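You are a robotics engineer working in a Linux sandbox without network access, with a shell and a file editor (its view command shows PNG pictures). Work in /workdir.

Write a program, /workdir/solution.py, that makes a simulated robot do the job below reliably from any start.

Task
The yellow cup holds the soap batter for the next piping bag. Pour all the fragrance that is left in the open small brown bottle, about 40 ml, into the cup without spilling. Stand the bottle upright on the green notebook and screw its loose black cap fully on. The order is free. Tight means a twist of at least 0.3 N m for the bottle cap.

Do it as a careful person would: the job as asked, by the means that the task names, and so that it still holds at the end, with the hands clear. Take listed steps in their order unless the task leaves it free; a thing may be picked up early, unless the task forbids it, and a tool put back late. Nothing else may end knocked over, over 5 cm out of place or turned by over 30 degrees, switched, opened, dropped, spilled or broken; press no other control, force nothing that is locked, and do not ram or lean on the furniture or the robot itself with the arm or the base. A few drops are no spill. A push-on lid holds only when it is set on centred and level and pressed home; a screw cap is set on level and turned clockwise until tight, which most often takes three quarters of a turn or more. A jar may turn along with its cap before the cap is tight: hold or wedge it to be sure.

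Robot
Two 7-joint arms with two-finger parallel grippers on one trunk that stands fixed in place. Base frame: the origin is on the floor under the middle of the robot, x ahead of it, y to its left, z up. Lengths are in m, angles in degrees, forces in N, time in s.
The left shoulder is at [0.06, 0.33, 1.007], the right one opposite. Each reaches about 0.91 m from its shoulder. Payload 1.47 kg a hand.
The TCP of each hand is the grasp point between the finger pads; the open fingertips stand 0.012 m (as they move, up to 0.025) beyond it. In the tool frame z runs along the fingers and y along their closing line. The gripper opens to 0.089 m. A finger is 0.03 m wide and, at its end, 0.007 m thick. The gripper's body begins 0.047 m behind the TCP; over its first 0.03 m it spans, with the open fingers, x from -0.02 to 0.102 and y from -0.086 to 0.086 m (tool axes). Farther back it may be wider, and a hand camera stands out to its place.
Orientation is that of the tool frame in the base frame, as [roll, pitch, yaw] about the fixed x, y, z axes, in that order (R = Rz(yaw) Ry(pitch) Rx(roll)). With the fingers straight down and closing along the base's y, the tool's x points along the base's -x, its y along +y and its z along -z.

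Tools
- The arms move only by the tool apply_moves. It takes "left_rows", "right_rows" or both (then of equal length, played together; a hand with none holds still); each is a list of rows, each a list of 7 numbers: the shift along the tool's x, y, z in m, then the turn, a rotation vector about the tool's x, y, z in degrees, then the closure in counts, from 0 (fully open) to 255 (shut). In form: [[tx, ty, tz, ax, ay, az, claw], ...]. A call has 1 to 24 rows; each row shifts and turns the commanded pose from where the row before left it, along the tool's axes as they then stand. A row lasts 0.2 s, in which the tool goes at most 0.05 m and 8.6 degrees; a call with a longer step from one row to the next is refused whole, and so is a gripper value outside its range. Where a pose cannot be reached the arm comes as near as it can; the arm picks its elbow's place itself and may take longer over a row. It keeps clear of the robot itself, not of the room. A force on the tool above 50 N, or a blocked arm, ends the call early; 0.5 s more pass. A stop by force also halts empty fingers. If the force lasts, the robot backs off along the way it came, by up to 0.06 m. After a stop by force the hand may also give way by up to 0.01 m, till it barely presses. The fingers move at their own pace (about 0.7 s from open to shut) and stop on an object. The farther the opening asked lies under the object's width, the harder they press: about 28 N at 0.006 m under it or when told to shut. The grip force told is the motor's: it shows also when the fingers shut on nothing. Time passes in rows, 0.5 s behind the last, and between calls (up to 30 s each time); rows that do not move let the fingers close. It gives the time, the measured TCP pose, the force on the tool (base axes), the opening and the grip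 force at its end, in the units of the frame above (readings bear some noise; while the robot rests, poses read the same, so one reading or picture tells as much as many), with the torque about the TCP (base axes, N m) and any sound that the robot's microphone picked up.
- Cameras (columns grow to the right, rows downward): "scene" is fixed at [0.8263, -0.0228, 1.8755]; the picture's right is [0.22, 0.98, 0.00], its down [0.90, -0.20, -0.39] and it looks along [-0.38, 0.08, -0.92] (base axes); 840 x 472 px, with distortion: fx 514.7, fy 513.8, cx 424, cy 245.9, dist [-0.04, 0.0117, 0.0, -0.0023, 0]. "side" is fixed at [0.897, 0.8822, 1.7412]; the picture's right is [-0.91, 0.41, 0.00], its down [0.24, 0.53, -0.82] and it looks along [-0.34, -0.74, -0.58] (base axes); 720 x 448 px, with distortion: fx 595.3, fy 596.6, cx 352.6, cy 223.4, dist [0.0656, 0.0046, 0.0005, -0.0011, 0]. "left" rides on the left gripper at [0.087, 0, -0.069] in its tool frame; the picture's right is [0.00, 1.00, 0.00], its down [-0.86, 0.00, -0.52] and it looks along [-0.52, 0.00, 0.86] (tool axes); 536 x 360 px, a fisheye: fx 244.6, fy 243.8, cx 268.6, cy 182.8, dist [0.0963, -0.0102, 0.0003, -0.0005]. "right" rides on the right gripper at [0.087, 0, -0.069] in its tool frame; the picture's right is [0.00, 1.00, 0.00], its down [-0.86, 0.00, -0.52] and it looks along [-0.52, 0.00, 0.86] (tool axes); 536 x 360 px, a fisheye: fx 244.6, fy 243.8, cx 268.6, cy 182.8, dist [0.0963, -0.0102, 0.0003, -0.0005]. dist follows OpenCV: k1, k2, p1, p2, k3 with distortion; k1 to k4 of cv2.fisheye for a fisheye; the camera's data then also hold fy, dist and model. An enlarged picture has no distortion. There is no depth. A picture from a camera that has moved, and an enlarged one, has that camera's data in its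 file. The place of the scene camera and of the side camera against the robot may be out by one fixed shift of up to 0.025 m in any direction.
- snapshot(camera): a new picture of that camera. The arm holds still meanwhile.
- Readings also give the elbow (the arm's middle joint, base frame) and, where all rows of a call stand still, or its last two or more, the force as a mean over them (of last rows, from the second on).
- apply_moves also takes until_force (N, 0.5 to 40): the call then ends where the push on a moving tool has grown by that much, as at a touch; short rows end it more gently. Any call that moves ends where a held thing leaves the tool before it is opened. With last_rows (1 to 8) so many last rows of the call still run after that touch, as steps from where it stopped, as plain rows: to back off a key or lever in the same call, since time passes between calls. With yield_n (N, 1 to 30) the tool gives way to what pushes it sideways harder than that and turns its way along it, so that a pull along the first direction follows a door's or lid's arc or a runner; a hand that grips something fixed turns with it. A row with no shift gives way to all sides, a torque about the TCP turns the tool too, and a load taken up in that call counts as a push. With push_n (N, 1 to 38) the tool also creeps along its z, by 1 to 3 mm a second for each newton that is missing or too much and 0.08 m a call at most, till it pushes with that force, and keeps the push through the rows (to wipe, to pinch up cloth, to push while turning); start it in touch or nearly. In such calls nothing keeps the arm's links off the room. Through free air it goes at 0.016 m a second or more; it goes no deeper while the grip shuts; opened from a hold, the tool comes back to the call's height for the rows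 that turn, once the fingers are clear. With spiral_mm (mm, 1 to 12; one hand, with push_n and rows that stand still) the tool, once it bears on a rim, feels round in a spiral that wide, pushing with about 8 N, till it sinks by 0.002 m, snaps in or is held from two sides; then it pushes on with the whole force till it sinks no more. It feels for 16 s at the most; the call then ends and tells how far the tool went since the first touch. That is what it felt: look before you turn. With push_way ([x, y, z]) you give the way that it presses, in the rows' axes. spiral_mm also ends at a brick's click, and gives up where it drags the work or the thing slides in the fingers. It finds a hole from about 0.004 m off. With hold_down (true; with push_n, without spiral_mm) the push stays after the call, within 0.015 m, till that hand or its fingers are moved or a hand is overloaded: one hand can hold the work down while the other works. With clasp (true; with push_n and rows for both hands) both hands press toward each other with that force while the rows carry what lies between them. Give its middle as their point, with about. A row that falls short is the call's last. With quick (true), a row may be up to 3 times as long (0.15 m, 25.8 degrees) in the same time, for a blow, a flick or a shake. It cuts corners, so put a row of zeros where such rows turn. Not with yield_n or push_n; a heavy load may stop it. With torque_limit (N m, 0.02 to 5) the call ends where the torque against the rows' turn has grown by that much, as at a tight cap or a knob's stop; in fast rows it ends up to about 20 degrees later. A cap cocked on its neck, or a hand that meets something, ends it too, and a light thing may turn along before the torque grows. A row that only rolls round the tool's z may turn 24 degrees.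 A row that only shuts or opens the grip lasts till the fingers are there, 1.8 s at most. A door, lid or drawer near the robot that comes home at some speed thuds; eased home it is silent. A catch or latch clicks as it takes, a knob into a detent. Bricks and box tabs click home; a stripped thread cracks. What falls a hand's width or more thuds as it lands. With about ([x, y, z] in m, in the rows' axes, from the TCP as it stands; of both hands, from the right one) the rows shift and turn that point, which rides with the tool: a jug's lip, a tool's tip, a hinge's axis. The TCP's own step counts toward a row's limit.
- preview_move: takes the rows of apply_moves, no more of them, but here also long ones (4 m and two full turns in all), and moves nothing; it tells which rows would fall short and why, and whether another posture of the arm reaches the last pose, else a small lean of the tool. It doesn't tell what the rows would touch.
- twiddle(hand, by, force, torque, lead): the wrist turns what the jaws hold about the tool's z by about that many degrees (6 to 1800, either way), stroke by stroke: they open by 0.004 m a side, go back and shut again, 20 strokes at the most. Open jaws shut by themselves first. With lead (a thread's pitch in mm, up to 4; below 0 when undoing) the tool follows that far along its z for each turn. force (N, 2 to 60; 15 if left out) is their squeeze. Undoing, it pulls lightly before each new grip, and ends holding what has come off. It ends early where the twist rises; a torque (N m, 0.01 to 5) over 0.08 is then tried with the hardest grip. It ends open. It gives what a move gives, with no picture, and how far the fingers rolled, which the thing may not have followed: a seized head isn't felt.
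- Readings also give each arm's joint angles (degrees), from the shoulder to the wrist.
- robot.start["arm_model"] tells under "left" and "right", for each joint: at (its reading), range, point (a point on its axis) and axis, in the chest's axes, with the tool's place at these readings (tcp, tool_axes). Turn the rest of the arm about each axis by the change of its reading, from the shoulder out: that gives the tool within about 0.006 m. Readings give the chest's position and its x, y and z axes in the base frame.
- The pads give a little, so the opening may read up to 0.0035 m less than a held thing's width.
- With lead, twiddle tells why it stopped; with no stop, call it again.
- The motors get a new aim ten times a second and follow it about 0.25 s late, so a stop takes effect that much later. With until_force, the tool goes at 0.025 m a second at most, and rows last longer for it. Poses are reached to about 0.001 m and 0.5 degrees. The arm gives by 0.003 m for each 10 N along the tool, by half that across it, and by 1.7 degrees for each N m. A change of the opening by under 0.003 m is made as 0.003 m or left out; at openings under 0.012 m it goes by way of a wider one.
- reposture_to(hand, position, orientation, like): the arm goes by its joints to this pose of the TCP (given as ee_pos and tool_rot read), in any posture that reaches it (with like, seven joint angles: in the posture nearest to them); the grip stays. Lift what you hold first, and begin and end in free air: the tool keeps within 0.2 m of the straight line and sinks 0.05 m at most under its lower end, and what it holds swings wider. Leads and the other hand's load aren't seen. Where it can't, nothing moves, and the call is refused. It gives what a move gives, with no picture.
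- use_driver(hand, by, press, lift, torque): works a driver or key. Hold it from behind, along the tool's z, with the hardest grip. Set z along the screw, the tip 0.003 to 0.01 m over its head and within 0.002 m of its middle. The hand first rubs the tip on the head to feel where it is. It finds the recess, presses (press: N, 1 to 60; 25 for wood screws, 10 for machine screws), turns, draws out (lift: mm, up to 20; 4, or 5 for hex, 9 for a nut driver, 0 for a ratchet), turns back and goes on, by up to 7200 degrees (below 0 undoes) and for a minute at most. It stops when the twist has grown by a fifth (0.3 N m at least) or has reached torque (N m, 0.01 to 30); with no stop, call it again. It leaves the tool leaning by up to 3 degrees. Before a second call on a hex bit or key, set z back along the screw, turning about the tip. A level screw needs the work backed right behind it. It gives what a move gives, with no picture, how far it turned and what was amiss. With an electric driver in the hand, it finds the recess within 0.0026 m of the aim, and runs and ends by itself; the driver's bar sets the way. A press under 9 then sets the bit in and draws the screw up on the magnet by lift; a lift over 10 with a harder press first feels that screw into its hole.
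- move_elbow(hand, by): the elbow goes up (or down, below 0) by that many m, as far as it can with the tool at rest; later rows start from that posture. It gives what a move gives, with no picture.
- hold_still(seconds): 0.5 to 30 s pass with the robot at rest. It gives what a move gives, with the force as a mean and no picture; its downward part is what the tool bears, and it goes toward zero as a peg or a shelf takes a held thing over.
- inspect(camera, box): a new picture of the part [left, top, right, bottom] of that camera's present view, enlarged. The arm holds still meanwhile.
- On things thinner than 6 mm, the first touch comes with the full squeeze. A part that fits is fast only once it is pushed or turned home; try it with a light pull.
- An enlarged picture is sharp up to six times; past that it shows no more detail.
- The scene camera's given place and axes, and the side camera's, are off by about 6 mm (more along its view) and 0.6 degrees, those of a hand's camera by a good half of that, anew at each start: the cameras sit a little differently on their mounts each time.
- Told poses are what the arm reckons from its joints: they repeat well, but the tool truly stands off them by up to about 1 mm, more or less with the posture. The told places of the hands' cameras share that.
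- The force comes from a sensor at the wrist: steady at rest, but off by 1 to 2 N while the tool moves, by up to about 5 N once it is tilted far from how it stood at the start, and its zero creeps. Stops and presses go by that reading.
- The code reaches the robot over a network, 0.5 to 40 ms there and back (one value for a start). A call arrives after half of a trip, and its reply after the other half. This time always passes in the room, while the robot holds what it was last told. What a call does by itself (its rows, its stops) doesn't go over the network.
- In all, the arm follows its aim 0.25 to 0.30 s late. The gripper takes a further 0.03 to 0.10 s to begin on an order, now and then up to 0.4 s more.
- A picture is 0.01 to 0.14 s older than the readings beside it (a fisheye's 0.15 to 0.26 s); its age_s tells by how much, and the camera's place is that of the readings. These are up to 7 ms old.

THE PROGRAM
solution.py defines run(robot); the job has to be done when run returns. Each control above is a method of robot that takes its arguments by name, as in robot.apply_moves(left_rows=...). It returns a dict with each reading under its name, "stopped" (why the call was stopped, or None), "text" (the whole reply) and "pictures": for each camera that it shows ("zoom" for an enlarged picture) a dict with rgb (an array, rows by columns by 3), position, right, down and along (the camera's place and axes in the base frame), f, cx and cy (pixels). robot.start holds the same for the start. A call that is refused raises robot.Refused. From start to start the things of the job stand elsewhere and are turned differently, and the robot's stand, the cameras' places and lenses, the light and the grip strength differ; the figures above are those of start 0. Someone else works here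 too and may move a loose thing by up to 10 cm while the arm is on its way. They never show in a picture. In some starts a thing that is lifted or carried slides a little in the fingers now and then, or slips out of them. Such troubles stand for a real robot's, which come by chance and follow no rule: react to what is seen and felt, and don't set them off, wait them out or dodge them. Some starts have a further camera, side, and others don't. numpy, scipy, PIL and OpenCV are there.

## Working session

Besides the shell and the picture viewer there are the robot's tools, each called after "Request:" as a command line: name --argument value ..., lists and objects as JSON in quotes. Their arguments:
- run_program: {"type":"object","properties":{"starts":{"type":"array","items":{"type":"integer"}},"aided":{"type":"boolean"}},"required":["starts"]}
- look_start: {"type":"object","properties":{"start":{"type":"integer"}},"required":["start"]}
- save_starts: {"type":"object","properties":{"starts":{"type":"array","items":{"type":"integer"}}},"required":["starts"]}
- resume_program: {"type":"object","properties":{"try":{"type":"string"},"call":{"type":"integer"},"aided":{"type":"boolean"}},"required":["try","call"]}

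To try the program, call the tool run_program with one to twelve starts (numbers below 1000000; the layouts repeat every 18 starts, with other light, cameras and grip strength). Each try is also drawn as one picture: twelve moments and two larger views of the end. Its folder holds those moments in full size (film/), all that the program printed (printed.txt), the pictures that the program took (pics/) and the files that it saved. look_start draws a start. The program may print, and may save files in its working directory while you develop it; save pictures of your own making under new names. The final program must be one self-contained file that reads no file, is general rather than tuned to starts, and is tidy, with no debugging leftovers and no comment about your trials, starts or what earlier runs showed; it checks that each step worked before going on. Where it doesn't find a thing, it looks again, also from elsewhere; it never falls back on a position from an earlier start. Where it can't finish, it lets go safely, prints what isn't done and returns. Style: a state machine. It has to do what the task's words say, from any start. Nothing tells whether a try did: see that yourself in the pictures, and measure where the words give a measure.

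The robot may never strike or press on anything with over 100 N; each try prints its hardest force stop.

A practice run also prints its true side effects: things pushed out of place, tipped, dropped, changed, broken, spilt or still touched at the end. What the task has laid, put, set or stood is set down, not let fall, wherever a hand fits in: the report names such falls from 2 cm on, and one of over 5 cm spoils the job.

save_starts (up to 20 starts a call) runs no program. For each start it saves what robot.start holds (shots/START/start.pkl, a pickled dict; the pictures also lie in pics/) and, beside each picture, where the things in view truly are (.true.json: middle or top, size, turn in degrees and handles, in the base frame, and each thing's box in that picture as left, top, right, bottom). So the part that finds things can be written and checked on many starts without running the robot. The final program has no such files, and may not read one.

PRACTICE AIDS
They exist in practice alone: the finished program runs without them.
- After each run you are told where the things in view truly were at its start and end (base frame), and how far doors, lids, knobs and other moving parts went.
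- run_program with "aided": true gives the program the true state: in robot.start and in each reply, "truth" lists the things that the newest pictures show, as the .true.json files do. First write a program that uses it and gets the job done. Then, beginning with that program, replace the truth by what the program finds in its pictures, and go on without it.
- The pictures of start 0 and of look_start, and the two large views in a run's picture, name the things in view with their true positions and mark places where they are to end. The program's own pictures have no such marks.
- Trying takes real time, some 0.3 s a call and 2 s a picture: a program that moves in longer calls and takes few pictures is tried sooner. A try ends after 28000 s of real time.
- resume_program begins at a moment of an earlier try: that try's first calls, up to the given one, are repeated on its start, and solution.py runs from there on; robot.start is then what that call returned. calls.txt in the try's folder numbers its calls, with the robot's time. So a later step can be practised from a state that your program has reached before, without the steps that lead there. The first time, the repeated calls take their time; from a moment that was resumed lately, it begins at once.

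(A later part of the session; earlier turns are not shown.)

```bash
cd /workdir && sed -n 1,400p src/e_job.py
```

```text
# ----------------------------------------------------------------------------------------------- the job

# A side grip. Its yaws, best first, count from the bottle's bearing as seen from the shoulder; the hand
# starts its approach turned about the shoulder by aside, to pass under the other arm.
Grip = namedtuple("Grip", "pitch height yaws aside")
CARRY_GRIP = Grip(20, 0.050, (45, 55, 35, 65, 25, 75, 90, 105, 15), 0)
HOLD_GRIP = Grip(15, 0.049, (28, 35, 22, 42, 50, 15, 60), 20)
# A grip on the loose cap from above; aside is how far, along its yaw, the pads' middle lies off the cap's.
CapGrip = namedtuple("CapGrip", "yaw pitch aside")
PITCH_RANGE = (30, 122)  # how far the hand can lean close to the counter
GRIP_DEPTH = 0.007       # the bottle's axis lies so far beyond the TCP
SIDE_OPENING, CAP_OPENING, TWIST_OPENING = 0.075, 0.05, 0.042
APPROACH = ((0.13, 0.17), (0.125, 0.07), (0.07, 0.03), (0.0, 0.0))    # stops before a side grip: back from it and above it
HIGH = 0.22              # the arms swing at this height over the counter, or higher
OVER_THINGS = 0.15       # at this height the fingertips clear the bottle and the cup
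LIFT = 0.016             # the bottle is carried so far over the counter
CAP_LIFT = 0.016         # and the cap so far over the notebook
POUR_YAWS = (55, 45, 65, 35, 75, 25, 85, 10, 100)
# The way of the bottle's mouth in pouring: tilt, distance left of the cup's axis, height over its foot.
POUR_WAY = np.array([[0, BESIDE_CUP, BOTTLE.height + LIFT], [20, 0.086, 0.148], [40, 0.061, 0.161], [60, 0.037, 0.165],
                     [75, 0.020, 0.164], [88, 0.011, 0.161], [110, 0.008, 0.161], [130, 0.002, 0.172],
                     [150, -0.004, 0.188]])
POUR_STOPS = ((35, 5), (60, 5), (76, 3), (92, 1.5), (106, 1.2), (125, 2), (150, 3))    # tilt, degrees a row
EMPTY_TILT = 140         # past this tilt the shoulder holds nothing back
OVER_MOUTH = 0.018       # the cap passes so far over the mouth: more than it can slide in the pads
SEATED = 0.102           # height of the cap's rim over the bottle's foot when it rests on the thread
TWIST_HEIGHT = 0.126     # that of the TCP while it turns the cap
STROKE = 35              # the cap is turned from so far before the holding hand's yaw to so far behind it
LEAST_TURN = 180         # a cap that binds sooner is not on its thread
BINDING, TIGHT_ENOUGH, TIGHT = 0.12, 0.36, 0.41    # N m
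MOST_SETBACKS = 16


class Job:
    """The state machine: each state is a method that returns the next one."""

    def __init__(self, robot):
        self.link = Link(robot)
        self.left, self.right = Arm(self.link, "left"), Arm(self.link, "right")
        self.bench = Bench()
        self.shifts = {name: np.zeros(3) for name in ("scene", "side") if name in robot.start["pictures"]}
        self.sighted = {}    # where the scene camera last saw each thing
        self.height_known = False
        self.poured = self.cap_on = self.tight = self.placed = self.centred = False
        self.cap_hand_waits = False    # whether the right hand is at the bottle
        self.cap_axis = UP             # from the loose cap's opening to its top
        self.turned = 0.0
        self.pour_yaw = self.hold_yaw = self.cap_home = self.twist_place = None

    def run(self):
        state, setbacks = self.begin, 0
        while state:
            try:
                state = state()
            except (Setback, LookupError, ValueError, cv2.error) as setback:
                print(f"{state.__name__}: {setback}")
                setbacks += 1
                if state == self.give_up:
                    break
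                state = self.recover if setbacks < MOST_SETBACKS else self.give_up
        steps = {"pouring the fragrance": self.poured, "screwing the cap tight": self.tight,
                 "standing the bottle on the notebook": self.placed}
        undone = [step for step, done in steps.items() if not done]
        print("Not done: " + "; ".join(undone) + "." if undone else "The job is done.")

    @property
    def bottle(self):
        return CAPPED if self.cap_on else BOTTLE

    def mouth(self):
        foot, axis = self.left.held()
        return foot + BOTTLE.height * axis

    # ---- states

    def begin(self):
        """Set the fixed cameras against the hands' cameras, which are placed more exactly."""
        pictures = self.link.robot.start["pictures"]
        hand_views = [arm.look(pictures.get(arm.hand)) for arm in (self.left, self.right)]
        near = [(thing, self.find(thing, view)) for view in hand_views for thing in (BOTTLE, CUP, CAP)]
        for camera in self.shifts:
            view = View(camera, pictures[camera], 0.0)
            far = {thing: self.find(thing, view) for thing in (BOTTLE, CUP, CAP)}
            errors = [foot - far[thing] for thing, foot in near
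                      if foot is not None and far[thing] is not None and apart(foot, far[thing]) < 0.06]
            if errors:
                self.shifts[camera] = np.median(errors, axis=0)
        return self.recover

    def recover(self):
        """Put down whatever is held and take the arms out of the way, the last to have come going first."""
        if self.cap_hand_waits and not self.cap_hand_is_low():
            self.wait_behind_neck()
        self.clear_away(self.left)
        self.cap_hand_waits = False
        self.clear_away(self.right)
        return self.survey

    def give_up(self):
        self.recover()

    def survey(self):
        """Find the things, and choose what is to be done next."""
        self.find_all()
        bench, foot = self.bench, self.bench.feet["bottle"]
        self.placed = self.poured and bench.on_notebook(foot, -BOTTLE.radius)
        if self.tight and self.placed and (self.centred or apart(foot, bench.notebook.middle) < 0.03):
            return None
        if self.placed and not self.tight and self.suits_capping(foot):
            return self.reach_over_cap if self.cap_on else self.take_cap
        return self.take_bottle

    def take_bottle(self):
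        self.take_from_side(CARRY_GRIP)
        del self.bench.feet["bottle"]
        return self.carry_to_notebook if self.poured else self.carry_to_cup

    def carry_to_cup(self):
        """Bring the bottle round the near side of the cup to its left, from where it is tilted."""
        arm, cup = self.left, self.bench.feet["cup"]
        routes = Routes(self.bench, arm.held()[0])
        goals = {yaw: cup + BESIDE_CUP * heading(yaw + 90) for yaw in POUR_YAWS}
        for yaw in sorted(goals, key=lambda yaw: min(routes.room[cell_of(goals[yaw])], 0.03), reverse=True):
            way = self.low_way(routes.to(goals[yaw]), yaw)
            tilting = [self.pour_pose(yaw, tilt) for tilt in np.arange(10, POUR_WAY[-1, 0] + 1, 10)]
            if self.is_clear(arm, way + tilting):
                self.pour_yaw = yaw
                return self.pour if self.carry(way) else self.carry_to_cup
        raise Setback("no way to the cup is clear")

    def pour(self):
        """Tilt the bottle over the cup until it has run dry, minding both at each stop."""
        arm, tilt = self.left, 0
        self.confirm(CUP, arm.look())
        try:
            for goal, pace in POUR_STOPS:
                way = [self.pour_pose(self.pour_yaw, angle) for angle in np.linspace(tilt, goal, 5)]
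                arm.move(*way, step=0.012, step_turn=pace)
                tilt, view = goal, arm.look()
                self.check_grip(arm, view)
                if 55 < tilt < 100 and not shows_cup(view, self.bench.feet["cup"]):
                    raise Setback("the cup is not under the bottle's mouth")
            if lean(arm.held()[1]) < EMPTY_TILT:
                raise Setback("the bottle is not tilted far enough to run dry")
            for _ in range(5):
                arm.rest(2)
                if not shows_drips(arm.look(), arm.look(), self.mouth()):
                    break
            self.poured = True
        finally:
            if arm.has_hold():
                self.right_bottle()
        self.check_grip(arm, arm.look())
        return self.carry_to_notebook

    def carry_to_notebook(self):
        """Stand the bottle on the notebook, as near its middle as leaves both hands room to cap it."""
        arm, bench = self.left, self.bench
        routes, middle = Routes(bench, arm.held()[0]), bench.notebook.middle
        goals = [middle + out * heading(angle) for out in (0, 0.02, 0.04, 0.055, 0.07)
                 for angle in range(0, 360 if out else 1, 30)]
        for goal in goals:
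            if bench.on_notebook(goal, -0.032) and (self.tight or self.suits_capping(goal, spare=0.006)):
                for yaw in arm.outward(goal) + np.array([35, 45, 25]):
                    way = self.low_way(routes.to(goal), yaw)
                    if self.is_clear(arm, way):
                        if not self.carry(way):
                            return self.carry_to_notebook
                        self.set_down(arm)
                        self.centred = self.tight
                        return self.recover
        raise Setback("no way to the notebook is clear")

    def take_cap(self):
        """Come down over the cap, see how it lies, and pick it up."""
        arm, foot, views = self.right, self.bench.feet["cap"], []
        grip, joints = self.plan_cap_grip(self.bench.feet)
        first, *stops, _ = self.cap_approach(foot, grip)
        arm.open(OPEN)
        arm.swing(first, joints)
        for stop in stops[:2]:
            arm.move(stop)
            views.append(arm.look())
            self.check_unmoved()
        self.confirm_cap(views)
        arm.open(CAP_OPENING)
        arm.move(self.cap_approach(self.bench.feet["cap"], grip)[-2])
        self.close_on_cap(grip)
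        plain = self.cap_axis[2] == 1 and grip.pitch == 90 and not grip.aside
        return self.carry_cap if plain else self.shift_cap

    def shift_cap(self):
        """Put an awkwardly lying cap down where there is room, turned as far toward upright as the hand leans."""
        arm, bench = self.right, self.bench
        middle = arm.load.foot + CAP.middle_height(self.cap_axis) * arm.load.axis
        pitch = self.release_pitch(CapGrip(arm.yaw, arm.pitch, middle[0] * (abs(middle[0]) > 0.008)))
        held, axis = arm.aim, arm.aim.axes.T @ self.cap_axis
        up = tool_axes(0, pitch).T @ UP
        lowest = max(0.015, *(middle - [[side, 0, fingertip(arm.width)] for side in (-0.015, 0.015)]) @ up)
        arm.load = Load(HELD_CAP, middle - lowest * up, up)
        lifted = shifted(held, (bench.notebook.middle[2] + CAP_LIFT - self.cap_home[2]) * UP)
        places = CELLS[(bench.room() > 0.05) & bench.level(CELLS) & (arm.reach(CELLS) < 0.6)]
        places = sorted(map(bench.standing, places), key=lambda place: apart(place, self.cap_home))
        for place, swing in product(places[:200:20], (0, 30, -30, 60, -60, 90, -90, 130, -130)):
            yaw = arm.yaw + swing
            there = Pose(np.r_[place[:2], lifted.place[2]], tool_axes(yaw, arm.pitch))
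            way = [lifted, there, arm.carrying(place + 0.02 * UP, yaw)]
            if self.is_clear(arm, way):
                arm.move(*way, step=0.015, step_turn=5)
                self.set_down(arm)
                axis = arm.aim.axes @ axis
                self.cap_axis = UP if lean(axis) < 50 else -UP if lean(axis) > 120 else unit(axis * [1, 1, 0])
                return self.recover
        raise Setback("there is no room to put the cap down")

    def carry_cap(self):
        """Bring the cap low round to the bottle's far side, where it waits for the left hand to take hold.

        Where there is no room for that, it waits behind the bottle's mouth.
        """
        arm, bench, home = self.right, self.bench, self.cap_home
        bottle, room, low = bench.feet["bottle"], bench.room(), bench.notebook.middle[2] + CAP_LIFT
        lifted, behind_neck = arm.carrying(np.r_[home[:2], low], arm.yaw), self.cap_waiting_place()
        start = np.clip(wrapped(bearing(home - bottle) - self.hold_yaw), -75, 75)
        for angle, distance in product((20, 0, 35, -20), (0.13, 0.115, 0.145, 0.16)):
            arc = np.array([bottle + distance * heading(self.hold_yaw + on) for on in np.linspace(start, angle, 5)])
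            place = bench.standing(arc[-1])
            way = [lifted] + [arm.carrying(np.r_[point[:2], low], self.hold_yaw) for point in arc]
            way.append(arm.carrying(place + CAP_LIFT * UP, self.hold_yaw))
            if bench.level(place) and room[cell_of(arc)].min() > 0.035 and self.is_clear(arm, way + self.rise()[:1]):
                arm.move(*way, step=0.015)
                self.cap_home = place
                if self.plan_grip(bottle, HOLD_GRIP, bench.feet, yaw=self.hold_yaw) is None:
                    self.wait_behind_neck()
                return self.hold_bottle
        near = behind_neck + 0.14 * heading(bearing(home - behind_neck))
        way = [lifted, arm.carrying(np.r_[near[:2], low], self.hold_yaw), arm.carrying(near, self.hold_yaw)]
        if apart(home, behind_neck) < 0.17 or not self.is_clear(arm, way):
            way = [arm.carrying(np.r_[home[:2], behind_neck[2]], arm.yaw)]
        arm.move(*way, arm.carrying(behind_neck, self.hold_yaw), step=0.015)
        return self.hold_bottle

    def reach_over_cap(self):
        """Bring the empty right hand to just behind a cap that is on but not tight."""
        arm, foot = self.right, self.bench.feet["bottle"]
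        above = self.high_over(foot, self.hold_yaw)
        arm.swing(above, self.posture(arm, above, DOWN_POSTURE))
        arm.open(TWIST_OPENING)
        self.wait_behind_neck()
        return self.hold_bottle

    def hold_bottle(self):
        self.cap_hand_waits = True
        self.take_from_side(HOLD_GRIP, self.hold_yaw)
        if not self.cap_on:
            return self.renew_cap_grip if self.cap_hand_is_low() else self.seat_cap
        self.twist_place = self.left.held()[0] + TWIST_HEIGHT * UP
        self.right.move(Pose(self.twist_place + 0.026 * UP, self.right.aim.axes), step=0.01)
        return self.screw_cap

    def renew_cap_grip(self):
        """Put the waiting cap down and take it anew if it has slid in the pads."""
        arm, load = self.right, self.right.load
        if not self.check_grip(arm, arm.look(), least=0.003) or arm.load is not load:
            self.set_down(arm)
            self.close_on_cap(CapGrip(self.hold_yaw, 90, 0))
        return self.seat_cap

    def seat_cap(self):
        """Set the cap level on the neck, as the hands' cameras see both, and feel it home."""
        arm = self.right
        for _ in range(3):
            self.wait_behind_neck(0.008)
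            view = self.left_view()
            self.check_grip(self.left, view, least=0.0)
            self.check_grip(arm, view, arm.look(self.link.picture(arm.hand)), least=0.0)
            foot, axis = self.left.held()
            if lean(axis) > 4:
                raise Setback("the bottle leans in the holding hand")
            if arm.load.foot[2] - CAP.height > fingertip(arm.width) - 0.004 or abs(arm.load.foot[0]) > 0.011:
                raise Setback("the cap has slid to the very edge of the pads")
            arm.move(arm.carrying(self.cap_waiting_place(OVER_MOUTH), self.hold_yaw), step=0.01)
            arm.move_exactly(arm.carrying(foot + (BOTTLE.height + OVER_MOUTH) * UP, self.hold_yaw))
            if arm.feel_down(OVER_MOUTH + 0.017) and arm.held()[0][2] - foot[2] > SEATED + 0.003:
                self.link.call("apply_moves", right_rows=[[0, 0, 0, 0, 0, 0, 255]] * 5, push_n=8, spiral_mm=5)
                arm.aim = arm.pose
            if not arm.has_hold():
                raise Setback("the cap has left the fingers")
            if abs(arm.held()[0][2] - foot[2] - SEATED) < 0.004 and apart(arm.held()[0], foot) < 0.007:
                middle = arm.aim.place + arm.aim.axes @ (arm.load.foot * [1, 0, 1])
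                self.twist_place = np.r_[middle[:2], foot[2] + TWIST_HEIGHT]
                self.cap_on, self.turned = True, 0.0
                arm.open(TWIST_OPENING)
                return self.screw_cap
        raise Setback("the cap does not go down over the neck")

    def screw_cap(self):
        """Turn the cap clockwise, stroke by stroke, until the wrist feels it tight."""
        arm = self.right
        for _ in range(12):
            self.grasp_cap(STROKE)
            idle = arm.mean("moment", 2)[2]
            binds = self.turn_cap(-2 * STROKE, 4, torque_limit=BINDING)
            if binds and self.turned < LEAST_TURN:
                return self.ease_cap
            twist = arm.mean("moment", 2)[2] - idle
            while (binds or twist > BINDING / 2) and twist < TIGHT and arm.yaw > self.hold_yaw - STROKE - 8:
                self.turn_cap(-np.clip((TIGHT - twist) / 0.025, 1.5, 5), 2)
                twist = arm.mean("moment", 2)[2] - idle
            arm.open(TWIST_OPENING)
            if twist >= TIGHT_ENOUGH:
                print(f"The cap is tight at {twist:.2f} N m, after {self.turned:.0f} degrees.")
                self.tight = True
                return self.recover
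        raise Setback("the cap turns without getting tight")

    def ease_cap(self):
        """Turn a cap that binds too soon, as a cocked one does, back until it lies level on the thread."""
        self.right.open(TWIST_OPENING)
        for _ in range(2 + int(self.turned / (2 * STROKE))):
            self.grasp_cap(-STROKE)
            self.turn_cap(2 * STROKE, 4, torque_limit=TIGHT)
            self.right.open(TWIST_OPENING)
        self.turned = 0.0
        raise Setback("the cap bound before it was down")

    # ---- looking

    def fixed_view(self, camera):
        """The view of the scene or side camera, with what the arms cover marked."""
        view = View(camera, self.link.picture(camera), self.shifts[camera])
        for arm in (self.left, self.right):
            view.hide_balls(arm.chain.balls(arm.joints, arm.width) + [0, 0, 0, 0.008])
            if arm.load:
                foot, axis = arm.held()
                middles = foot + np.outer([0.15, 0.5, 0.85], axis * arm.load.thing.height)
                view.hide_balls(np.c_[middles, np.full(3, arm.load.thing.radius + 0.008)])
        return view

    def enlarged(self, view, point):
        """A new view, enlarged, of what a camera that has not moved shows round the point."""
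        reply = self.link.call("inspect", camera=view.camera, box=view.box_round(point, 4))
        return View(view.camera, reply["pictures"]["zoom"], view.shift, view.white)

    def views(self):
        """One view of the counter after another, for as long as something is missing."""
        for camera in self.shifts:
            yield self.fixed_view(camera)
        for arm, across in ((self.left, 0.25), (self.right, 0.25), (self.left, 0.0), (self.right, 0.0)):
            place = np.array([0.52, arm.side * across, self.bench.height + HIGH + 0.03])
            pose = Pose(place, tool_axes(arm.side * 35, 40))
            arm.swing(pose, self.posture(arm, pose, SIDE_POSTURE))
            yield arm.look()
            self.park(arm)

    def find(self, thing, view, expected=None):
        """The foot of the thing in a view, tried first where it is expected; None if it does not show."""
        bench = self.bench
        bottle = self.left.held()[0] if self.left.load else bench.feet.get("bottle")

        def possible(place):    # from above, the bottle's mouth looks like the cap
            mouth = thing is CAP and bottle is not None and BOTTLE.covers(view, bottle, place, bench.height, -0.004)
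            return within_work(place) and not mouth

        find = thing.near(view, expected) if expected is not None else None
        find = find or thing.search(view, bench.height, possible)
        if find is None or abs(find.foot[2] - bench.ground(find.foot)) < 0.005:
            return find and find.foot
        rise = 0.7 * thing.height * UP
        foot = view.along_sight(find.foot + rise, bench.ground(find.foot) + rise[2]) - rise
        find = thing.near(view, foot)
        return find.foot if find else foot

    def find_cap(self, view):
        """Look closely at what may be the loose cap, and failing that at the bottle's top."""
        bench, bottle = self.bench, self.bench.feet["bottle"]
        spots = [spot for spot in CAP.spots(view, bench.height)
                 if spot[0] > bench.edge - 0.01 and not BOTTLE.covers(view, bottle, spot, spot[2], -0.004)]
        for spot in spots[:4]:
            find = CAP.lying([self.enlarged(view, spot)], spot, bench.grounds(spot), self.cap_axis)
            if find:
                bench.feet["cap"] = find.foot
                return
        self.cap_on = self.poured and shows_cap_on(self.enlarged(view, bottle + BOTTLE.height * UP), bottle)

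    def find_all(self):
        bench, wanted, views = self.bench, (self.bottle, CUP), []
        bench.feet, bench.notebook, self.cap_on = {}, None, self.tight
        for view in self.views():
            views.append(view)
            bench.notebook = bench.notebook or find_notebook(view, bench.height)
            for thing in wanted:
                foot = None if thing.name in bench.feet else self.find(thing, view)
                if foot is not None:
                    bench.feet[thing.name] = foot
            bench.chart(views)
            if "bottle" in bench.feet and "cap" not in bench.feet and not self.cap_on:
                self.find_cap(view)
                bench.chart(views)
            if len(views) == 1:
```

```bash
cd /workdir && sed -n 400,760p src/e_job.py
```

```text
            if len(views) == 1:
                self.sighted = dict(bench.feet)
            found = [*bench.feet, bench.notebook and "notebook", self.cap_on and "cap"]
            missing = [name for name in ("bottle", "cup", "cap", "notebook") if name not in found]
            if not missing and (self.poured or bench.charted_round(bench.feet["cup"])):
                break
        for arm in (self.left, self.right):
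            self.park(arm)
        if missing:
            raise Setback("nowhere to be seen: " + ", ".join(missing))

    def moved_things(self):
        """The things that the scene camera now shows elsewhere, with their new places."""
        bench, view, moved = self.bench, self.fixed_view("scene"), {}
        for thing in (self.bottle, CUP) if self.poured else (BOTTLE, CUP, CAP):
            if thing.name in bench.feet and thing.name in self.sighted:
                before = self.sighted[thing.name]
                in_sight = thing.in_sight(view, before)
                foot = self.find(thing, view, before) if in_sight or thing is CUP else None
                if foot is None and in_sight:
                    raise Setback(f"the {thing.name} is gone from its place")
                if foot is not None and apart(foot, before) > 0.015:
                    moved[thing.name] = foot
        notebook = find_notebook(view, bench.height)
        if notebook and apart(notebook.middle, bench.notebook.middle) > 0.02:
            moved["notebook"] = notebook
        return moved

    def check_unmoved(self):
        moved = self.moved_things()
        if moved:
            raise Setback("no longer where it was: " + ", ".join(moved))

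    def confirm(self, thing, view):
        """Take a standing thing's exact place from a hand camera's view."""
        expected = self.bench.feet[thing.name]
        foot = self.find(thing, view, expected)
        if foot is None or apart(foot, expected) > 0.025:
            raise Setback(f"the {thing.name} is not where it was seen")
        self.bench.feet[thing.name] = foot

    def confirm_cap(self, views):
        """Take the loose cap's exact place from the right camera's views, and make sure of how it lies."""
        bench, expected, planned = self.bench, self.bench.feet["cap"], self.cap_axis
        spots = [spot for spot in CAP.spots(views[0], expected[2]) if apart(spot, expected) < 0.03]
        middle = spots[0] if spots else expected + CAP.middle_height(planned) * UP
        find = CAP.lying(views, middle, bench.grounds(middle), planned)
        if find is None:
            raise Setback("the cap is not where it was seen")
        bench.feet["cap"], self.cap_axis = find.foot, find.axis
        if find.axis @ planned < np.cos(np.radians(15)):
            raise Setback(f"the cap lies otherwise than expected, tilted by {lean(find.axis):.0f} degrees")

    def measure_height(self, views):
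        """The counter's height, from the bottle as seen from several places."""
        bench = self.bench
        before = bench.feet["bottle"]
        find = self.bottle.fit(views, before, UP, 0.03 * np.eye(6)[:3], 0.006)
        if find.match > 0.8:
            rise = (find.foot[2] - before[2]) * UP
            bench.feet = {name: foot + rise for name, foot in bench.feet.items()} | {"bottle": find.foot}
            bench.height, self.height_known = bench.height + rise[2], True

    def left_view(self):
        view = self.left.look()
        if self.cap_hand_waits:
            view.hide_gripper(self.right.pose, self.right.width)
        return view

    def check_grip(self, arm, *views, least=0.004):
        """Make sure that the load is still held, and note a slide of more than least; tells whether it shows."""
        if not arm.has_hold():
            raise Setback(f"the {arm.load.thing.name} has slipped out of the {arm.hand} hand")
        thing, pose, (foot, axis) = arm.load.thing, arm.pose, arm.held()
        find = thing.in_grip(views, pose, foot, axis)
        if find and np.linalg.norm(find.foot - foot + (find.axis - axis) * thing.height) > least:
            axis = find.axis if find.axis @ axis < np.cos(np.radians(3)) else axis
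            top = find.foot + find.axis * thing.height
            arm.load = Load(thing, pose.axes.T @ (top - axis * thing.height - pose.place), pose.axes.T @ axis)
        return find is not None

    def cap_hand_is_low(self):
        return apart(self.right.aim.place, self.bench.feet["bottle"]) > 0.08

    # ---- planning

    def posture(self, arm, pose, like):
        joints = arm.chain.solve(pose, like)
        if joints is None:
            raise Setback(f"a pose is out of the {arm.hand} arm's reach")
        return joints

    def margin(self, arm, poses, joints, width, feet):
        """By how much the arm, starting from joints, keeps the distances it should on a way; below 0 if not.

        The left arm is parked whenever the right one goes far, so only the left minds the other.
        """
        least, others = 1.0, self.right.chain.balls(self.right.joints, self.right.width)
        for pose in [poses[0]] + steps_along(poses, 0.03, 10):
            before, joints = joints, arm.chain.solve(pose, joints, 12)
            if joints is None or np.abs(joints - before).max() > 30:
                return -1.0
            balls = arm.chain.balls(joints, width)
            tall, flat = self.bench.clearance(balls, feet)
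            least = min(least, tall - 0.008, 3 * flat, gap_between(balls, others) if arm is self.left else 1.0)
        return least

    def is_clear(self, arm, way):
        """Whether the arm keeps its distances on the way, or at least comes no nearer to things than it is."""
        now, later = (self.margin(arm, poses, arm.joints, arm.width, self.bench.feet) for poses in ([arm.aim], way))
        return later > np.clip(now - 0.002, -0.007, 0)

    def grip_pose(self, foot, yaw, grip, back=0.0, above=0.0):
        return Pose(foot - (GRIP_DEPTH + back) * heading(yaw) + (grip.height + above) * UP, tool_axes(yaw, grip.pitch))

    def over(self, foot, yaw, height, pitch=90):
        """The pose at this height in which the fingers point down at a cap at foot."""
        axes = tool_axes(yaw, pitch)
        return Pose(foot + CAP.height / 2 * UP + axes[:, 2] / axes[2, 2] * (height - CAP.height / 2), axes)

    def high_over(self, foot, yaw, pitch=90):
        """Where the right hand comes down from: nearer its shoulder, for it reaches less far up there."""
        return shifted(self.over(foot, yaw, HIGH, pitch), -0.06 * heading(self.right.outward(foot)))

    def best_plan(self, arm, ways, like, width, feet, spare):
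        """Of the ways, the first that is well clear, else the clearest: its key and its first posture."""
        best, most = None, spare
        for key, way in ways.items():
            joints = arm.chain.solve(way[0], like)
            margin = -1.0 if joints is None else self.margin(arm, way, joints, width, feet)
            if margin > most:
                best, most = (key, joints), margin
            if most > spare + 0.01:
                break
        return best

    def approach(self, foot, yaw, grip):
        """The stops on the way to a side grip, the last of them the grip's own pose."""
        first, *others = [self.grip_pose(foot, yaw, grip, *stop) for stop in APPROACH]
        return [self.left.swung(first, grip.aside), *others]

    def plan_grip(self, foot, grip, feet, spare=0.0, yaw=None):
        yaws = np.add(grip.yaws, self.left.outward(foot)) if yaw is None else [yaw]
        ways = {yaw: self.approach(foot, yaw, grip) for yaw in yaws}
        others = {name: foot for name, foot in feet.items() if name != "bottle"}
        return self.best_plan(self.left, ways, SIDE_POSTURE, SIDE_OPENING, others, spare)

    def cap_approach(self, foot, grip):
        """The stops on the way down to the cap; the camera leans no further than upright while it looks."""
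        foot, looking = foot + grip.aside * heading(grip.yaw), min(grip.pitch, 90)
        return [self.high_over(foot, grip.yaw, looking),
                *[self.over(foot, grip.yaw, height, looking) for height in (OVER_THINGS, 0.06)],
                *[self.over(foot, grip.yaw, height, grip.pitch) for height in (0.055, 0.038)]]

    def release_pitch(self, grip):
        """The pitch at which a cap so gripped is put down: such that it ends upright, or at least on its side."""
        tilt = lean(self.cap_axis) * (1 if self.cap_axis @ heading(grip.yaw) > -0.1 else -1)
        pitch = np.clip(grip.pitch - tilt, *PITCH_RANGE)
        enough = 100 if abs(tilt) > 125 else 35
        return pitch if abs(tilt - grip.pitch + pitch) < enough and not grip.aside else grip.pitch

    def cap_grips(self, foot):
        """The grips across the cap that keep the pads off the notebook's edge, the best first."""
        upright, flat, outward = self.cap_axis[2] == 1, abs(self.cap_axis[2]) == 1, self.right.outward(foot)
        swings = np.array([0, *np.outer(range(20, 180, 20), [1, -1]).flat])
        grips = []
        for pitch in (90, 78, 66) if upright else (105, 120, 90, 58, 78, 66):
            best = outward - 60 if pitch > 90 else self.hold_yaw if pitch == 90 else outward
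            yaws = best + swings if flat else bearing(self.cap_axis) + np.array([0, 180])
            grips += [CapGrip(yaw, pitch, aside) for aside in (0, 0.011, -0.011) for yaw in yaws]
        grips.sort(key=lambda grip: (self.release_pitch(grip) == grip.pitch, grip.aside != 0))
        if not flat or foot[2] > self.bench.height + NOTEBOOK_HEIGHT / 2:
            return grips
        pads = np.array(list(product((-0.015, 0.015), (-0.033, 0, 0.033), [0])))
        return [grip for grip in grips if not self.bench.on_notebook(
            foot + (pads + [grip.aside, 0, 0]) @ turn(grip.yaw * UP).T, 0.005).any()]

    def plan_cap_grip(self, feet, spare=0.0):
        others = {name: foot for name, foot in feet.items() if name != "cap"}
        ways = {grip: self.cap_approach(feet["cap"], grip) for grip in self.cap_grips(feet["cap"])}
        return self.best_plan(self.right, ways, DOWN_POSTURE, OPEN, others, spare)

    def suits_capping(self, foot, spare=0.0):
        """Whether the bottle can be held and capped at foot; notes the holding hand's yaw for it."""
        feet = self.bench.feet | {"bottle": foot}
        plan = self.plan_grip(foot, HOLD_GRIP, {"cup": feet["cup"]}, spare)
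        if plan is None:
            return False
        self.hold_yaw = plan[0]
        waiting = self.over(foot + (0.037 + spare) * heading(plan[0]), plan[0], 0.17)
        return (self.right.chain.solve(waiting, DOWN_POSTURE) is not None
                and (self.cap_on or self.plan_cap_grip(feet, spare) is not None))

    def cap_waiting_place(self, above=0.025):
        return self.bench.feet["bottle"] + 0.036 * heading(self.hold_yaw) + (BOTTLE.height + above) * UP

    def rise(self, above=0.025):
        """The way of the cap from where it waits low to behind the bottle's mouth."""
        place = self.cap_waiting_place(above)
        return [self.right.carrying(place + back * heading(self.hold_yaw), self.hold_yaw) for back in (0.025, 0)]

    def low_way(self, points, yaw):
        """Poses that lift the bottle and carry it along the points, turning the hand to yaw meanwhile."""
        feet = np.c_[points, self.bench.ground(points, 0.05) + LIFT]
        return list(map(self.left.carrying, feet, np.linspace(self.left.yaw, yaw, len(feet))))

    def pour_pose(self, yaw, tilt):
        arm, cup = self.left, self.bench.feet["cup"]
        aside, height = (np.interp(tilt, POUR_WAY[:, 0], POUR_WAY[:, i]) for i in (1, 2))
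        axes = turn(tilt * heading(yaw)) @ arm.carrying(cup, yaw).axes
        mouth = cup + aside * heading(yaw + 90) + height * UP
        pose = Pose(mouth - axes @ (arm.load.foot + BOTTLE.height * arm.load.axis), axes)
        balls, rise = hand_balls(pose, arm.width), 0.0
        while self.bench.clearance(balls + [0, 0, rise, 0], {"cup": cup})[0] < 0.01 and rise < 0.03:
            rise += 0.002
        return shifted(pose, rise * UP)

    # ---- handling

    def take_from_side(self, grip, yaw=None):
        """Close in on the standing bottle with the left hand, looking at each stop, and grasp its body."""
        arm, bench, views = self.left, self.bench, []
        plan = self.plan_grip(bench.feet["bottle"], grip, bench.feet, yaw=yaw)
        if plan is None:
            raise Setback("the left hand has no clear way to the bottle")
        yaw, joints = plan
        arm.open(OPEN)
        arm.swing(self.approach(bench.feet["bottle"], yaw, grip)[0], joints)
        for stop in range(1 if grip.aside else 0, len(APPROACH)):
            arm.move(self.approach(bench.feet["bottle"], yaw, grip)[stop], step=0.02)
            views.append(self.left_view())
            self.confirm(self.bottle, views[-1])
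            cup = CUP.near(views[-1], bench.feet["cup"])
            if cup and min(cup.seen, cup.match) > 0.85:
                bench.feet["cup"] = cup.foot
            if stop < 3:
                self.check_unmoved()
            if stop == 1:
                arm.open(SIDE_OPENING)
            if stop == 2 and not self.height_known:
                self.measure_height(views)
        self.close_on_bottle(yaw, grip)

    def close_on_bottle(self, yaw, grip):
        foot = self.bench.feet["bottle"]
        self.left.move_exactly(self.grip_pose(foot, yaw, grip))
        self.left.grasp(self.bottle, foot)

    def carry(self, way):
        """Follow a low way in short legs; False if the bottle slid or a thing moved, so that it needs a new plan."""
        arm, ideal = self.left, self.grip_pose(np.zeros(3), 0, CARRY_GRIP)
        for leg in np.array_split(np.arange(len(way)), 1 + len(way) // 9):
            arm.move(*[way[i] for i in leg], step=0.014)
            self.check_grip(arm, arm.look())
            if np.linalg.norm(arm.load.foot + ideal.axes.T @ ideal.place) > 0.007:
                self.set_down(arm)
                self.confirm(self.bottle, arm.look())
                self.close_on_bottle(arm.yaw, CARRY_GRIP)
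                del self.bench.feet["bottle"]
                return False
            moved = self.moved_things()
            if moved:
                self.bench.notebook = moved.pop("notebook", self.bench.notebook)
                self.bench.feet.update(moved)
                self.sighted.update(moved)
                return False
        return True

    def close_on_cap(self, grip):
        """Feel for the ground beside the cap with the open fingertips, and shut them just over it."""
        arm, foot, axis = self.right, self.bench.feet["cap"], self.cap_axis
        tip = np.abs(heading(grip.pitch)) @ [0.015, fingertip(CAP_OPENING), 0]
        touching = self.over(foot + grip.aside * heading(grip.yaw), grip.yaw, tip, grip.pitch)
        arm.move_exactly(shifted(touching, (NOTEBOOK_HEIGHT + 0.005) * UP))
        touched = arm.feel_down(NOTEBOOK_HEIGHT + 0.013)
        above = arm.pose.place[2] - touching.place[2]
        if not touched or above > (0.006 if abs(axis[2]) == 1 else 0.016):
            raise Setback("the fingertips did not meet the ground beside the cap")
        arm.move(shifted(arm.aim, 0.0035 * UP))
        find = CAP.resting(arm.look(), foot + CAP.middle_height(axis) * UP, axis, foot[2] + above * (above < 0.006))
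        if find.match < 0.5:
            raise Setback("the cap is not between the fingers")
        arm.grasp(HELD_CAP, find.foot)
        self.cap_home = self.bench.feet.pop("cap")

    def wait_behind_neck(self, above=0.025):
        """Bring the right hand up to just behind the neck, clear of the left hand's way."""
        arm, waiting = self.right, self.cap_waiting_place()
        if not arm.has_hold():
            arm.open(max(arm.width, TWIST_OPENING))
        elif self.cap_hand_is_low():
            return arm.move(*self.rise(above), step=0.015)
        pose = arm.carrying(waiting, self.hold_yaw) if arm.load else self.over(waiting, self.hold_yaw, 0.015)
        raised = shifted(arm.aim, max(pose.place[2] - arm.aim.place[2], 0) * UP)
        return arm.move(raised, pose, shifted(pose, (above - 0.025) * UP), step=0.01)

    def right_bottle(self):
        """Bring the tilted bottle back the way it came, till it hangs upright beside the cup."""
        arm = self.left
        tilts = np.linspace(min(lean(arm.held()[1]), POUR_WAY[-1, 0]), 0, 16)
        arm.move(*[self.pour_pose(self.pour_yaw, tilt) for tilt in tilts], step=0.014, step_turn=6)

    def set_down(self, arm):
        """Lower the load until it is felt to stand, and open the fingers; not on the notebook's edge, though."""
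        bench, thing, foot = self.bench, arm.load.thing, arm.held()[0]
        if not bench.level(foot):
            foot[:2] = min(CELLS[bench.level(CELLS) & (bench.room() > 0.02)], key=lambda place: apart(place, foot))
            arm.move(arm.carrying(foot, arm.yaw), step=0.014)
        arm.move(arm.carrying(np.r_[foot[:2], min(foot[2], bench.ground(foot) + 0.015)], arm.yaw), step=0.01)
        if not arm.feel_down(arm.aim.place[2] - bench.ground(foot) - 0.015):
            raise Setback(f"the {thing.name} meets no ground")
        bench.feet[thing.name] = bench.standing(arm.held()[0])
        arm.open(CAP_OPENING if thing is HELD_CAP else SIDE_OPENING)

    def grasp_cap(self, swing):
        """Shut the right hand, turned by swing from the holding hand's yaw, on the cap that sits on the neck."""
        arm = self.right
        if not self.left.has_hold():
            raise Setback("the left hand has lost the bottle")
        arm.move(Pose(self.twist_place, tool_axes(self.hold_yaw + swing, 90)), step=0.015, step_turn=8)
        arm.pinch(CAP)

    def turn_cap(self, angle, pace, **options):
        """Turn the cap counter-clockwise by angle; tells whether it was stopped."""
        arm, before = self.right, self.right.yaw
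        stopped = arm.play([Pose(self.twist_place, tool_axes(before + angle, 90))], 0.01, pace, **options)
        self.turned += before - arm.yaw
        return bool(stopped)

    def clear_away(self, arm):
        """Let go of the load where it can stand, draw the hand back and up, and park the arm."""
        if arm.has_hold() and arm.load.thing is HELD_CAP and apart(arm.held()[0], self.cap_home) > 0.03:
            feet = [np.r_[foot[:2], self.cap_waiting_place()[2]] for foot in (arm.held()[0], self.cap_home)]
            arm.move(*[arm.carrying(foot, arm.yaw) for foot in feet], step=0.015)
        if arm.has_hold():
            self.set_down(arm)
        pose, top = arm.aim, self.bench.height + HIGH
        if pose.place[2] < top - 0.02:
            from_side = pose.axes[2, 2] > -0.7
            if from_side and self.cap_hand_waits:
                way = self.approach(self.bench.feet["bottle"], self.hold_yaw, HOLD_GRIP)[::-1]
            else:
                high = shifted(pose, (top - pose.place[2]) * UP)
                inward = heading(arm.outward(pose.place)) * (0 if from_side else -0.06)
                way = [shifted(high, (OVER_THINGS + 0.005 - HIGH) * UP), shifted(high, inward)]
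            arm.open(max(arm.width, SIDE_OPENING if from_side else TWIST_OPENING))
            arm.move(*[stop for stop in way if stop.place[2] > pose.place[2] + 0.01], step=0.02)
        self.park(arm)

    def park(self, arm):
        pose = Pose(np.array([0.36, arm.side * 0.5, self.bench.height + 0.3]), tool_axes(arm.side * 60, 30))
        if np.linalg.norm(arm.pose.place - pose.place) > 0.02:
            arm.swing(pose, self.posture(arm, pose, SIDE_POSTURE))
        arm.open(OPEN)


def run(robot):
    Job(robot).run()
```

```bash
cd /workdir && cat dev/tail.py dev/faults.py dev/ed.py dev/p1.py dev/lg.py
```

```text
# ---- development hooks
import pickle, time, traceback
np.set_printoptions(precision=1, suppress=True, linewidth=170, floatmode="fixed")
_N = {"bottle": "fragrance bottle", "cup": "plastic cup", "cap": "bottle cap", "notebook": "notebook"}
_LOG, _T = [], {}
_F, _print, _SUM = open("trace.txt", "w"), print, []
def print(*a):
    t = " ".join(str(x) for x in a); _F.write(t + "\n"); _F.flush()
    if t.startswith("  drips"): _SUM.append(t[8:].replace("0.", ".").replace(" ", "/"))
    elif t.startswith("  turned"): _SUM[:] = [x for x in _SUM if not x.startswith("turned")] + [t.strip()[:28]]
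    elif "it sank" in t: _SUM.append("spiral")
    elif t.startswith("  down"): _SUM.append("dn")
    elif t.startswith(("   sound", "  MOVED")) or t.startswith("   stop") and "torque" not in t and "it sank" not in t or not t.startswith((" ", "#")): _print(t[:150])
def _wrap(cls, name, after=None, before=None):
    f = getattr(cls, name)
    def g(self, *a, **k):
        if before: before(self, *a, **k)
        r = f(self, *a, **k)
        if after: after(self, r, *a, **k)
        return r
    g.__name__ = name; setattr(cls, name, g)
def _call(self, r, name, **k):
    self.n = getattr(self, "n", 0) + 1
    for t in r.get("truth", []): _T[t["name"]] = t
    if name == "snapshot": _LOG.append((self.n, k["camera"], {a: b for a, b in self.readings.items() if a not in ("pictures", "text")}, r))
    if r.get("stopped") and "as was asked" not in r["stopped"]: print("   stop", self.n, r["stopped"][:90])
    if "sound" in r.get("text", "") or "heard" in r.get("text", ""): print("   sound", self.n, [l for l in r["text"].split("\n") if "sound" in l or "heard" in l])
_wrap(Link, "call", _call)
def _err(thing, foot, axis=UP):
    t = _T.get(_N[thing.name]); h = {"bottle": .056, "cup": .059, "cap": .008}[thing.name]
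    return "" if t is None else "err %s tilt %s" % ((foot + axis * h - t["centre"]) * 1000, t["tilt"])
for _s in "begin recover survey take_bottle carry_to_cup pour take_cap fetch_cap reach_over_cap carry_cap hold_bottle seat_cap screw_cap ease_cap carry_to_notebook".split():
    _wrap(Job, _s, before=lambda self, _s=_s: print("#", _s, getattr(self.link, "n", 0), "t", self.link.readings["time_s"]))
_wrap(Job, "confirm", lambda self, r, thing, view: print("  confirm", thing.name, _err(thing, self.bench.feet[thing.name])))
_wrap(Job, "measure_height", lambda self, r, v: print("  height %.4f" % self.bench.height, self.height_known, self.left.mount * 1000, "%.2f" % self.left.mount_match))
_wrap(Round, "in_grip", lambda self, r, view, pose, foot, axis: self is HELD_CAP and print("  cap fit", r and ((r.foot - foot) @ pose.axes * 1000, "%.2f %.2f" % (r.match, r.seen))))
def _grip(self, r, arm, view, **k):
    key = tuple(np.round(arm.load.foot, 4)); t = _T.get(_N[arm.load.thing.name]); foot, axis = arm.held()
    off = t is not None and np.linalg.norm(foot + axis * arm.load.thing.height / 2 - t["centre"]) > 0.0035
    if key != getattr(arm, "_key", None) or off: print("  grip", self.link.n, arm.hand[0], arm.load.foot * 1000, "%.0f" % np.degrees(np.arctan2(-arm.load.axis[2], arm.load.axis[0])), _err(arm.load.thing, *arm.held()), "w %.4f" % arm.width)
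    arm._key = key
_wrap(Job, "check_grip", _grip)
_wrap(Job, "moved_things", lambda self, r: r and print("  MOVED", r))
_wrap(Job, "set_down", lambda self, r, arm: print("  down", {n: np.round(f * 1000).astype(int).tolist() for n, f in self.bench.feet.items()}))
_wrap(Job, "turn_cap", lambda self, r, *a, **k: print("  turn %.0f" % self.turned, self.right.reading("contact_force"), self.right.reading("moment") * 100))
_wrap(Arm, "feel_down", lambda self, r, d: print("  feel", r, "z %.4f" % self.pose.place[2], "foot %.4f" % self.held()[0][2] if self.load else ""))
def _guard(name):
    f = getattr(Job, name)
    def g(self):
        try: return f(self)
        except (LookupError, ValueError, cv2.error): traceback.print_exc(); raise
    g.__name__ = name; setattr(Job, name, g)
for _s in "begin recover survey take_bottle carry_to_cup pour take_cap fetch_cap reach_over_cap carry_cap hold_bottle seat_cap screw_cap ease_cap carry_to_notebook".split(): _guard(_s)
def run(robot):
    t = time.process_time()
    try: Job(robot).run()
    except Exception: traceback.print_exc()
    print("cpu %.0f" % (time.process_time() - t), *_SUM)
    pickle.dump(_LOG, open("log.pkl", "wb"))
_run0 = run
def run(robot):
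    b = [t for t in robot.start["truth"] if t["name"] == "fragrance bottle"][0]["centre"]
    fault = {(599, 31): "drop_low", (719, 13): "drop_wait", (600, 47): "drop_neck", (666, -36): "bottle", (584, -51): "cup", (763, 27): "cap",
             (633, 53): "screw", (763, 52): "ease", (587, 13): "fetch", (687, 7): "notebook"}[(round(b[0] * 1000), round(b[1] * 1000))]
    print("FAULT", fault); once = []
    def first():
        once.append(1); return len(once) == 1
    def drop(arm):
        arm.set_claw(120); arm.rest(1); arm.set_claw(255); raise Setback("the held thing left the tool (injected)")
    def believe(job, name, d):
        job.bench.feet[name] = job.bench.feet[name] + d; job.sighted[name] = job.sighted[name] + d
    if fault == "drop_low":
        def f(job):
            if first():
                a = job.right; a.move(a.carrying(job.cap_home + [0, -0.06, 0.025], a.yaw), step=0.015); drop(a)
        _wrap(Job, "carry_cap", before=f)
    if fault == "drop_wait": _wrap(Job, "carry_cap", lambda job, r: first() and drop(job.right))
    if fault == "drop_neck":
        def f(arm, depth):
            if depth == 0.022 and first(): drop(arm)
        _wrap(Arm, "feel_down", before=f)
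    if fault == "bottle": _wrap(Job, "take_bottle", before=lambda job: first() and believe(job, "bottle", [0.03, 0.05, 0]))
    if fault == "cup": _wrap(Job, "carry_to_cup", before=lambda job: first() and believe(job, "cup", [0.05, 0.06, 0]))
    if fault == "cap": _wrap(Job, "take_cap", before=lambda job: first() and believe(job, "cap", [-0.04, 0.04, 0]))
    if fault == "notebook":
        def f(job):
            if first(): n = job.bench.notebook; job.bench.notebook = Notebook(n.middle + [0.05, 0.06, 0], n.corners + [0.05, 0.06])
        _wrap(Job, "carry_to_notebook", before=f)
    if fault == "screw":
        def f(job, r, *a, **k):
            if job.turned > 100 and first(): raise Setback("injected")
        _wrap(Job, "turn_cap", f)
    if fault == "ease":
        g = Job.turn_cap
        Job.turn_cap = lambda job, *a, **k: g(job, *a, **k) or (job.turned > 100 and first())
    if fault == "fetch":
        g = Job.best_plan
        def f(job, arm, ways, *a):
            if arm is job.right and job.placed and not once and next(iter(ways))[1] > 70: return None
            return g(job, arm, ways, *a)
        Job.best_plan = f; _wrap(Job, "fetch_cap", lambda job, r: first())
    _run0(robot)
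def sub(f,a,b,n=1):
    f='/workdir/src/'+f if '/' not in f else f
    s=open(f).read(); assert s.count(a)>=1,(f,a); open(f,'w').write(s.replace(a,b) if n==0 else s.replace(a,b,n))
def between(f,a,b,new):
    f='/workdir/src/'+f if '/' not in f else f
    s=open(f).read(); i=s.index(a); k=s.index(b,i); open(f,'w').write(s[:i]+new+s[k:])
# offline planning check
from main import *
import pickle,json,glob,time,sys
np.set_printoptions(precision=3,suppress=True)
class R:
    Refused=KeyError
    def __init__(s,st): s.start=st
ims=[]
for s in range(18):
    st=pickle.load(open(f'../shots/{s}/start.pkl','rb')); j=Job(R(st)); t0=time.time(); j.begin()
    j.views=lambda: (View(c,st['pictures'][c],j.shifts.get(c,0)) for c in ('scene','side','left') if c in st['pictures'])
    j.find_all(); b=j.bench; out='%d'%s; t1=time.time()
    def put(arm,q,w=0.047):
        p=arm.chain.forward(q)[0]; j.link.readings=dict(j.link.readings); rd=j.link.readings
        rd[arm.hand+'_ee_pos']=p.place; rd[arm.hand+'_tool_rot']=Rotation.from_matrix(p.axes).as_euler('xyz',degrees=True); rd[arm.hand+'_joint angles']=q; arm.aim=p; rd[arm.hand+'_gripper_width']=w
    def follow(arm,way,w=0.047):
        q=arm.joints
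        for p in steps_along([arm.aim]+way,0.02,7): q=arm.chain.solve(p,q)
        put(arm,q,w)
    for a in (j.left,j.right): a.swing=lambda p,q,a=a: put(a,q); a.open=lambda w:0; j.park(a)
    def take(grip,yaw=None):
        arm=j.left; f=b.feet['bottle']; yaw,q=j.plan_grip(f,grip,b.feet,yaw=yaw); put(arm,q); way=j.approach(f,yaw,grip); m=j.margin(arm,way,q,SIDE_OPENING,{'cup':b.feet['cup']}); follow(arm,way)
        p=arm.pose; arm.load=Load(BOTTLE,p.axes.T@(f-p.place),p.axes.T@UP); return '%.0f m%.0f'%(yaw,m*1000)
    im=cv2.resize(np.dstack([np.where(b.bare,230,90).astype(np.uint8)]*3),None,fx=4,fy=4,interpolation=0)
    px=lambda p:tuple(np.int32((np.array(p[:2])-CELLS[0,0])/CELL*4+2)[::-1].tolist())
    for n,r in(('cup',15),('cap',6),('bottle',10)): cv2.circle(im,px(b.feet[n]),r,(0,150,255),-1)
    def carry(way):
        arm=j.left; follow(arm,way); cv2.polylines(im,[np.int32([px(w.place+w.axes@arm.load.foot) for w in way])],False,(255,0,0),1); global out; out+=' [yaw %.0f len %.2f]'%(arm.yaw,sum(apart(a.place,c.place) for a,c in zip(way,way[1:]))); return True
    j.carry=carry
    def down(arm): b.feet['bottle']=b.standing(arm.held()[0])
    j.set_down=down
    try:
        out+=' grip '+take(CARRY_GRIP); del b.feet['bottle']; j.carry_to_cup(); j.poured=True; j.carry_to_notebook(); j.park(j.left)
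        (yaw,pitch),q=j.plan_cap_grip(b.feet); out+=' off %.3f cap %.0f %d'%(apart(b.feet['bottle'],b.notebook.middle),yaw,pitch); cv2.circle(im,px(b.feet['bottle']),10,(255,0,0),1)
        a=j.right; put(a,q); f=j.cap_home=b.feet.pop('cap'); follow(a,[j.over(f,yaw,0.025)],0.029); p=a.pose; a.load=Load(CAP,p.axes.T@(f-p.place),p.axes.T@UP)
        def mv(*w,**k): follow(a,list(w),0.029); global out; out+=' n%d'%len(w)
        a.move=mv; j.carry_cap(); out+=' hold '+take(HOLD_GRIP,j.hold_yaw)
        g=[]
        for d in (35,0,-43):
            follow(a,[j.over(b.feet['bottle'],j.hold_yaw+d,0.126)],0.042); g.append(gap_between(a.chain.balls(a.joints,0.042),j.left.chain.balls(j.left.joints,0.047)))
        out+=' %s q7 %.0f'%(np.array(g),a.joints[6])
    except (Setback,TypeError) as e: out+=' FAIL '+str(e)
    print(out,'%.1f %.1fs'%(t1-t0,time.time()-t1)); cv2.putText(im,str(s),(5,20),0,0.7,(0,0,255),2); ims.append(im)
ims+=[ims[0]*0]*2
cv2.imwrite('../m0.png',np.vstack([np.hstack(ims[i:i+4]) for i in range(0,20,4)]))
from main import *
import pickle,glob,sys
from cal import draw, rpose
np.set_printoptions(precision=1,suppress=True,linewidth=170)
def load(run):
    return {n:(c,rd,o) for n,c,rd,o in pickle.load(open(sorted(glob.glob('../runs/%s*'%run))[-1]+'/log.pkl','rb'))}
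def view(L,n,mount=(0,0,0),shift=0):
    c,rd,o=L[n]
    if c in('left','right'):
        p=rpose(rd,c); v=View(c,o['pictures'][c],p.axes@np.array(mount)/1000); v.hide_gripper(p,rd[c+'_gripper_width'])
    else: v=View(c,o['pictures'][c],shift)
    return v
def true(L,n,name):
    h={'bottle':.056,'cup':.059,'cap':.008}[name]
    for m in sorted(L,reverse=True):
        if m<=n:
            for t in L[m][2].get('truth',[]):
                if t['name'].endswith(name): return np.array(t['centre'])-h*UP
def crop(im,v,p,k,r=110):
    if np.any(v.project(p)*k<0) or np.any(v.project(p)*k>im.shape[1::-1]): return np.zeros((2*r,2*r,3),np.uint8)
    u=np.int32(v.project(p)*k); im=cv2.copyMakeBorder(im,2*r,2*r,2*r,2*r,0); return im[u[1]+r:u[1]+3*r,u[0]+r:u[0]+3*r]
def sheet(ims,cols=2,W=700,H=470):
    out=[]
    for im in ims:
        s=min(W/im.shape[1],H/im.shape[0]); im=cv2.resize(im,None,fx=s,fy=s,interpolation=cv2.INTER_AREA); k=np.zeros((H,W,3),np.uint8); k[:im.shape[0],:im.shape[1]]=im[:H,:W]; out.append(k)
    while len(out)%cols: out.append(out[0]*0)
    cv2.imwrite('../m0.png',np.vstack([np.hstack(out[i:i+cols]) for i in range(0,len(out),cols)]))
```

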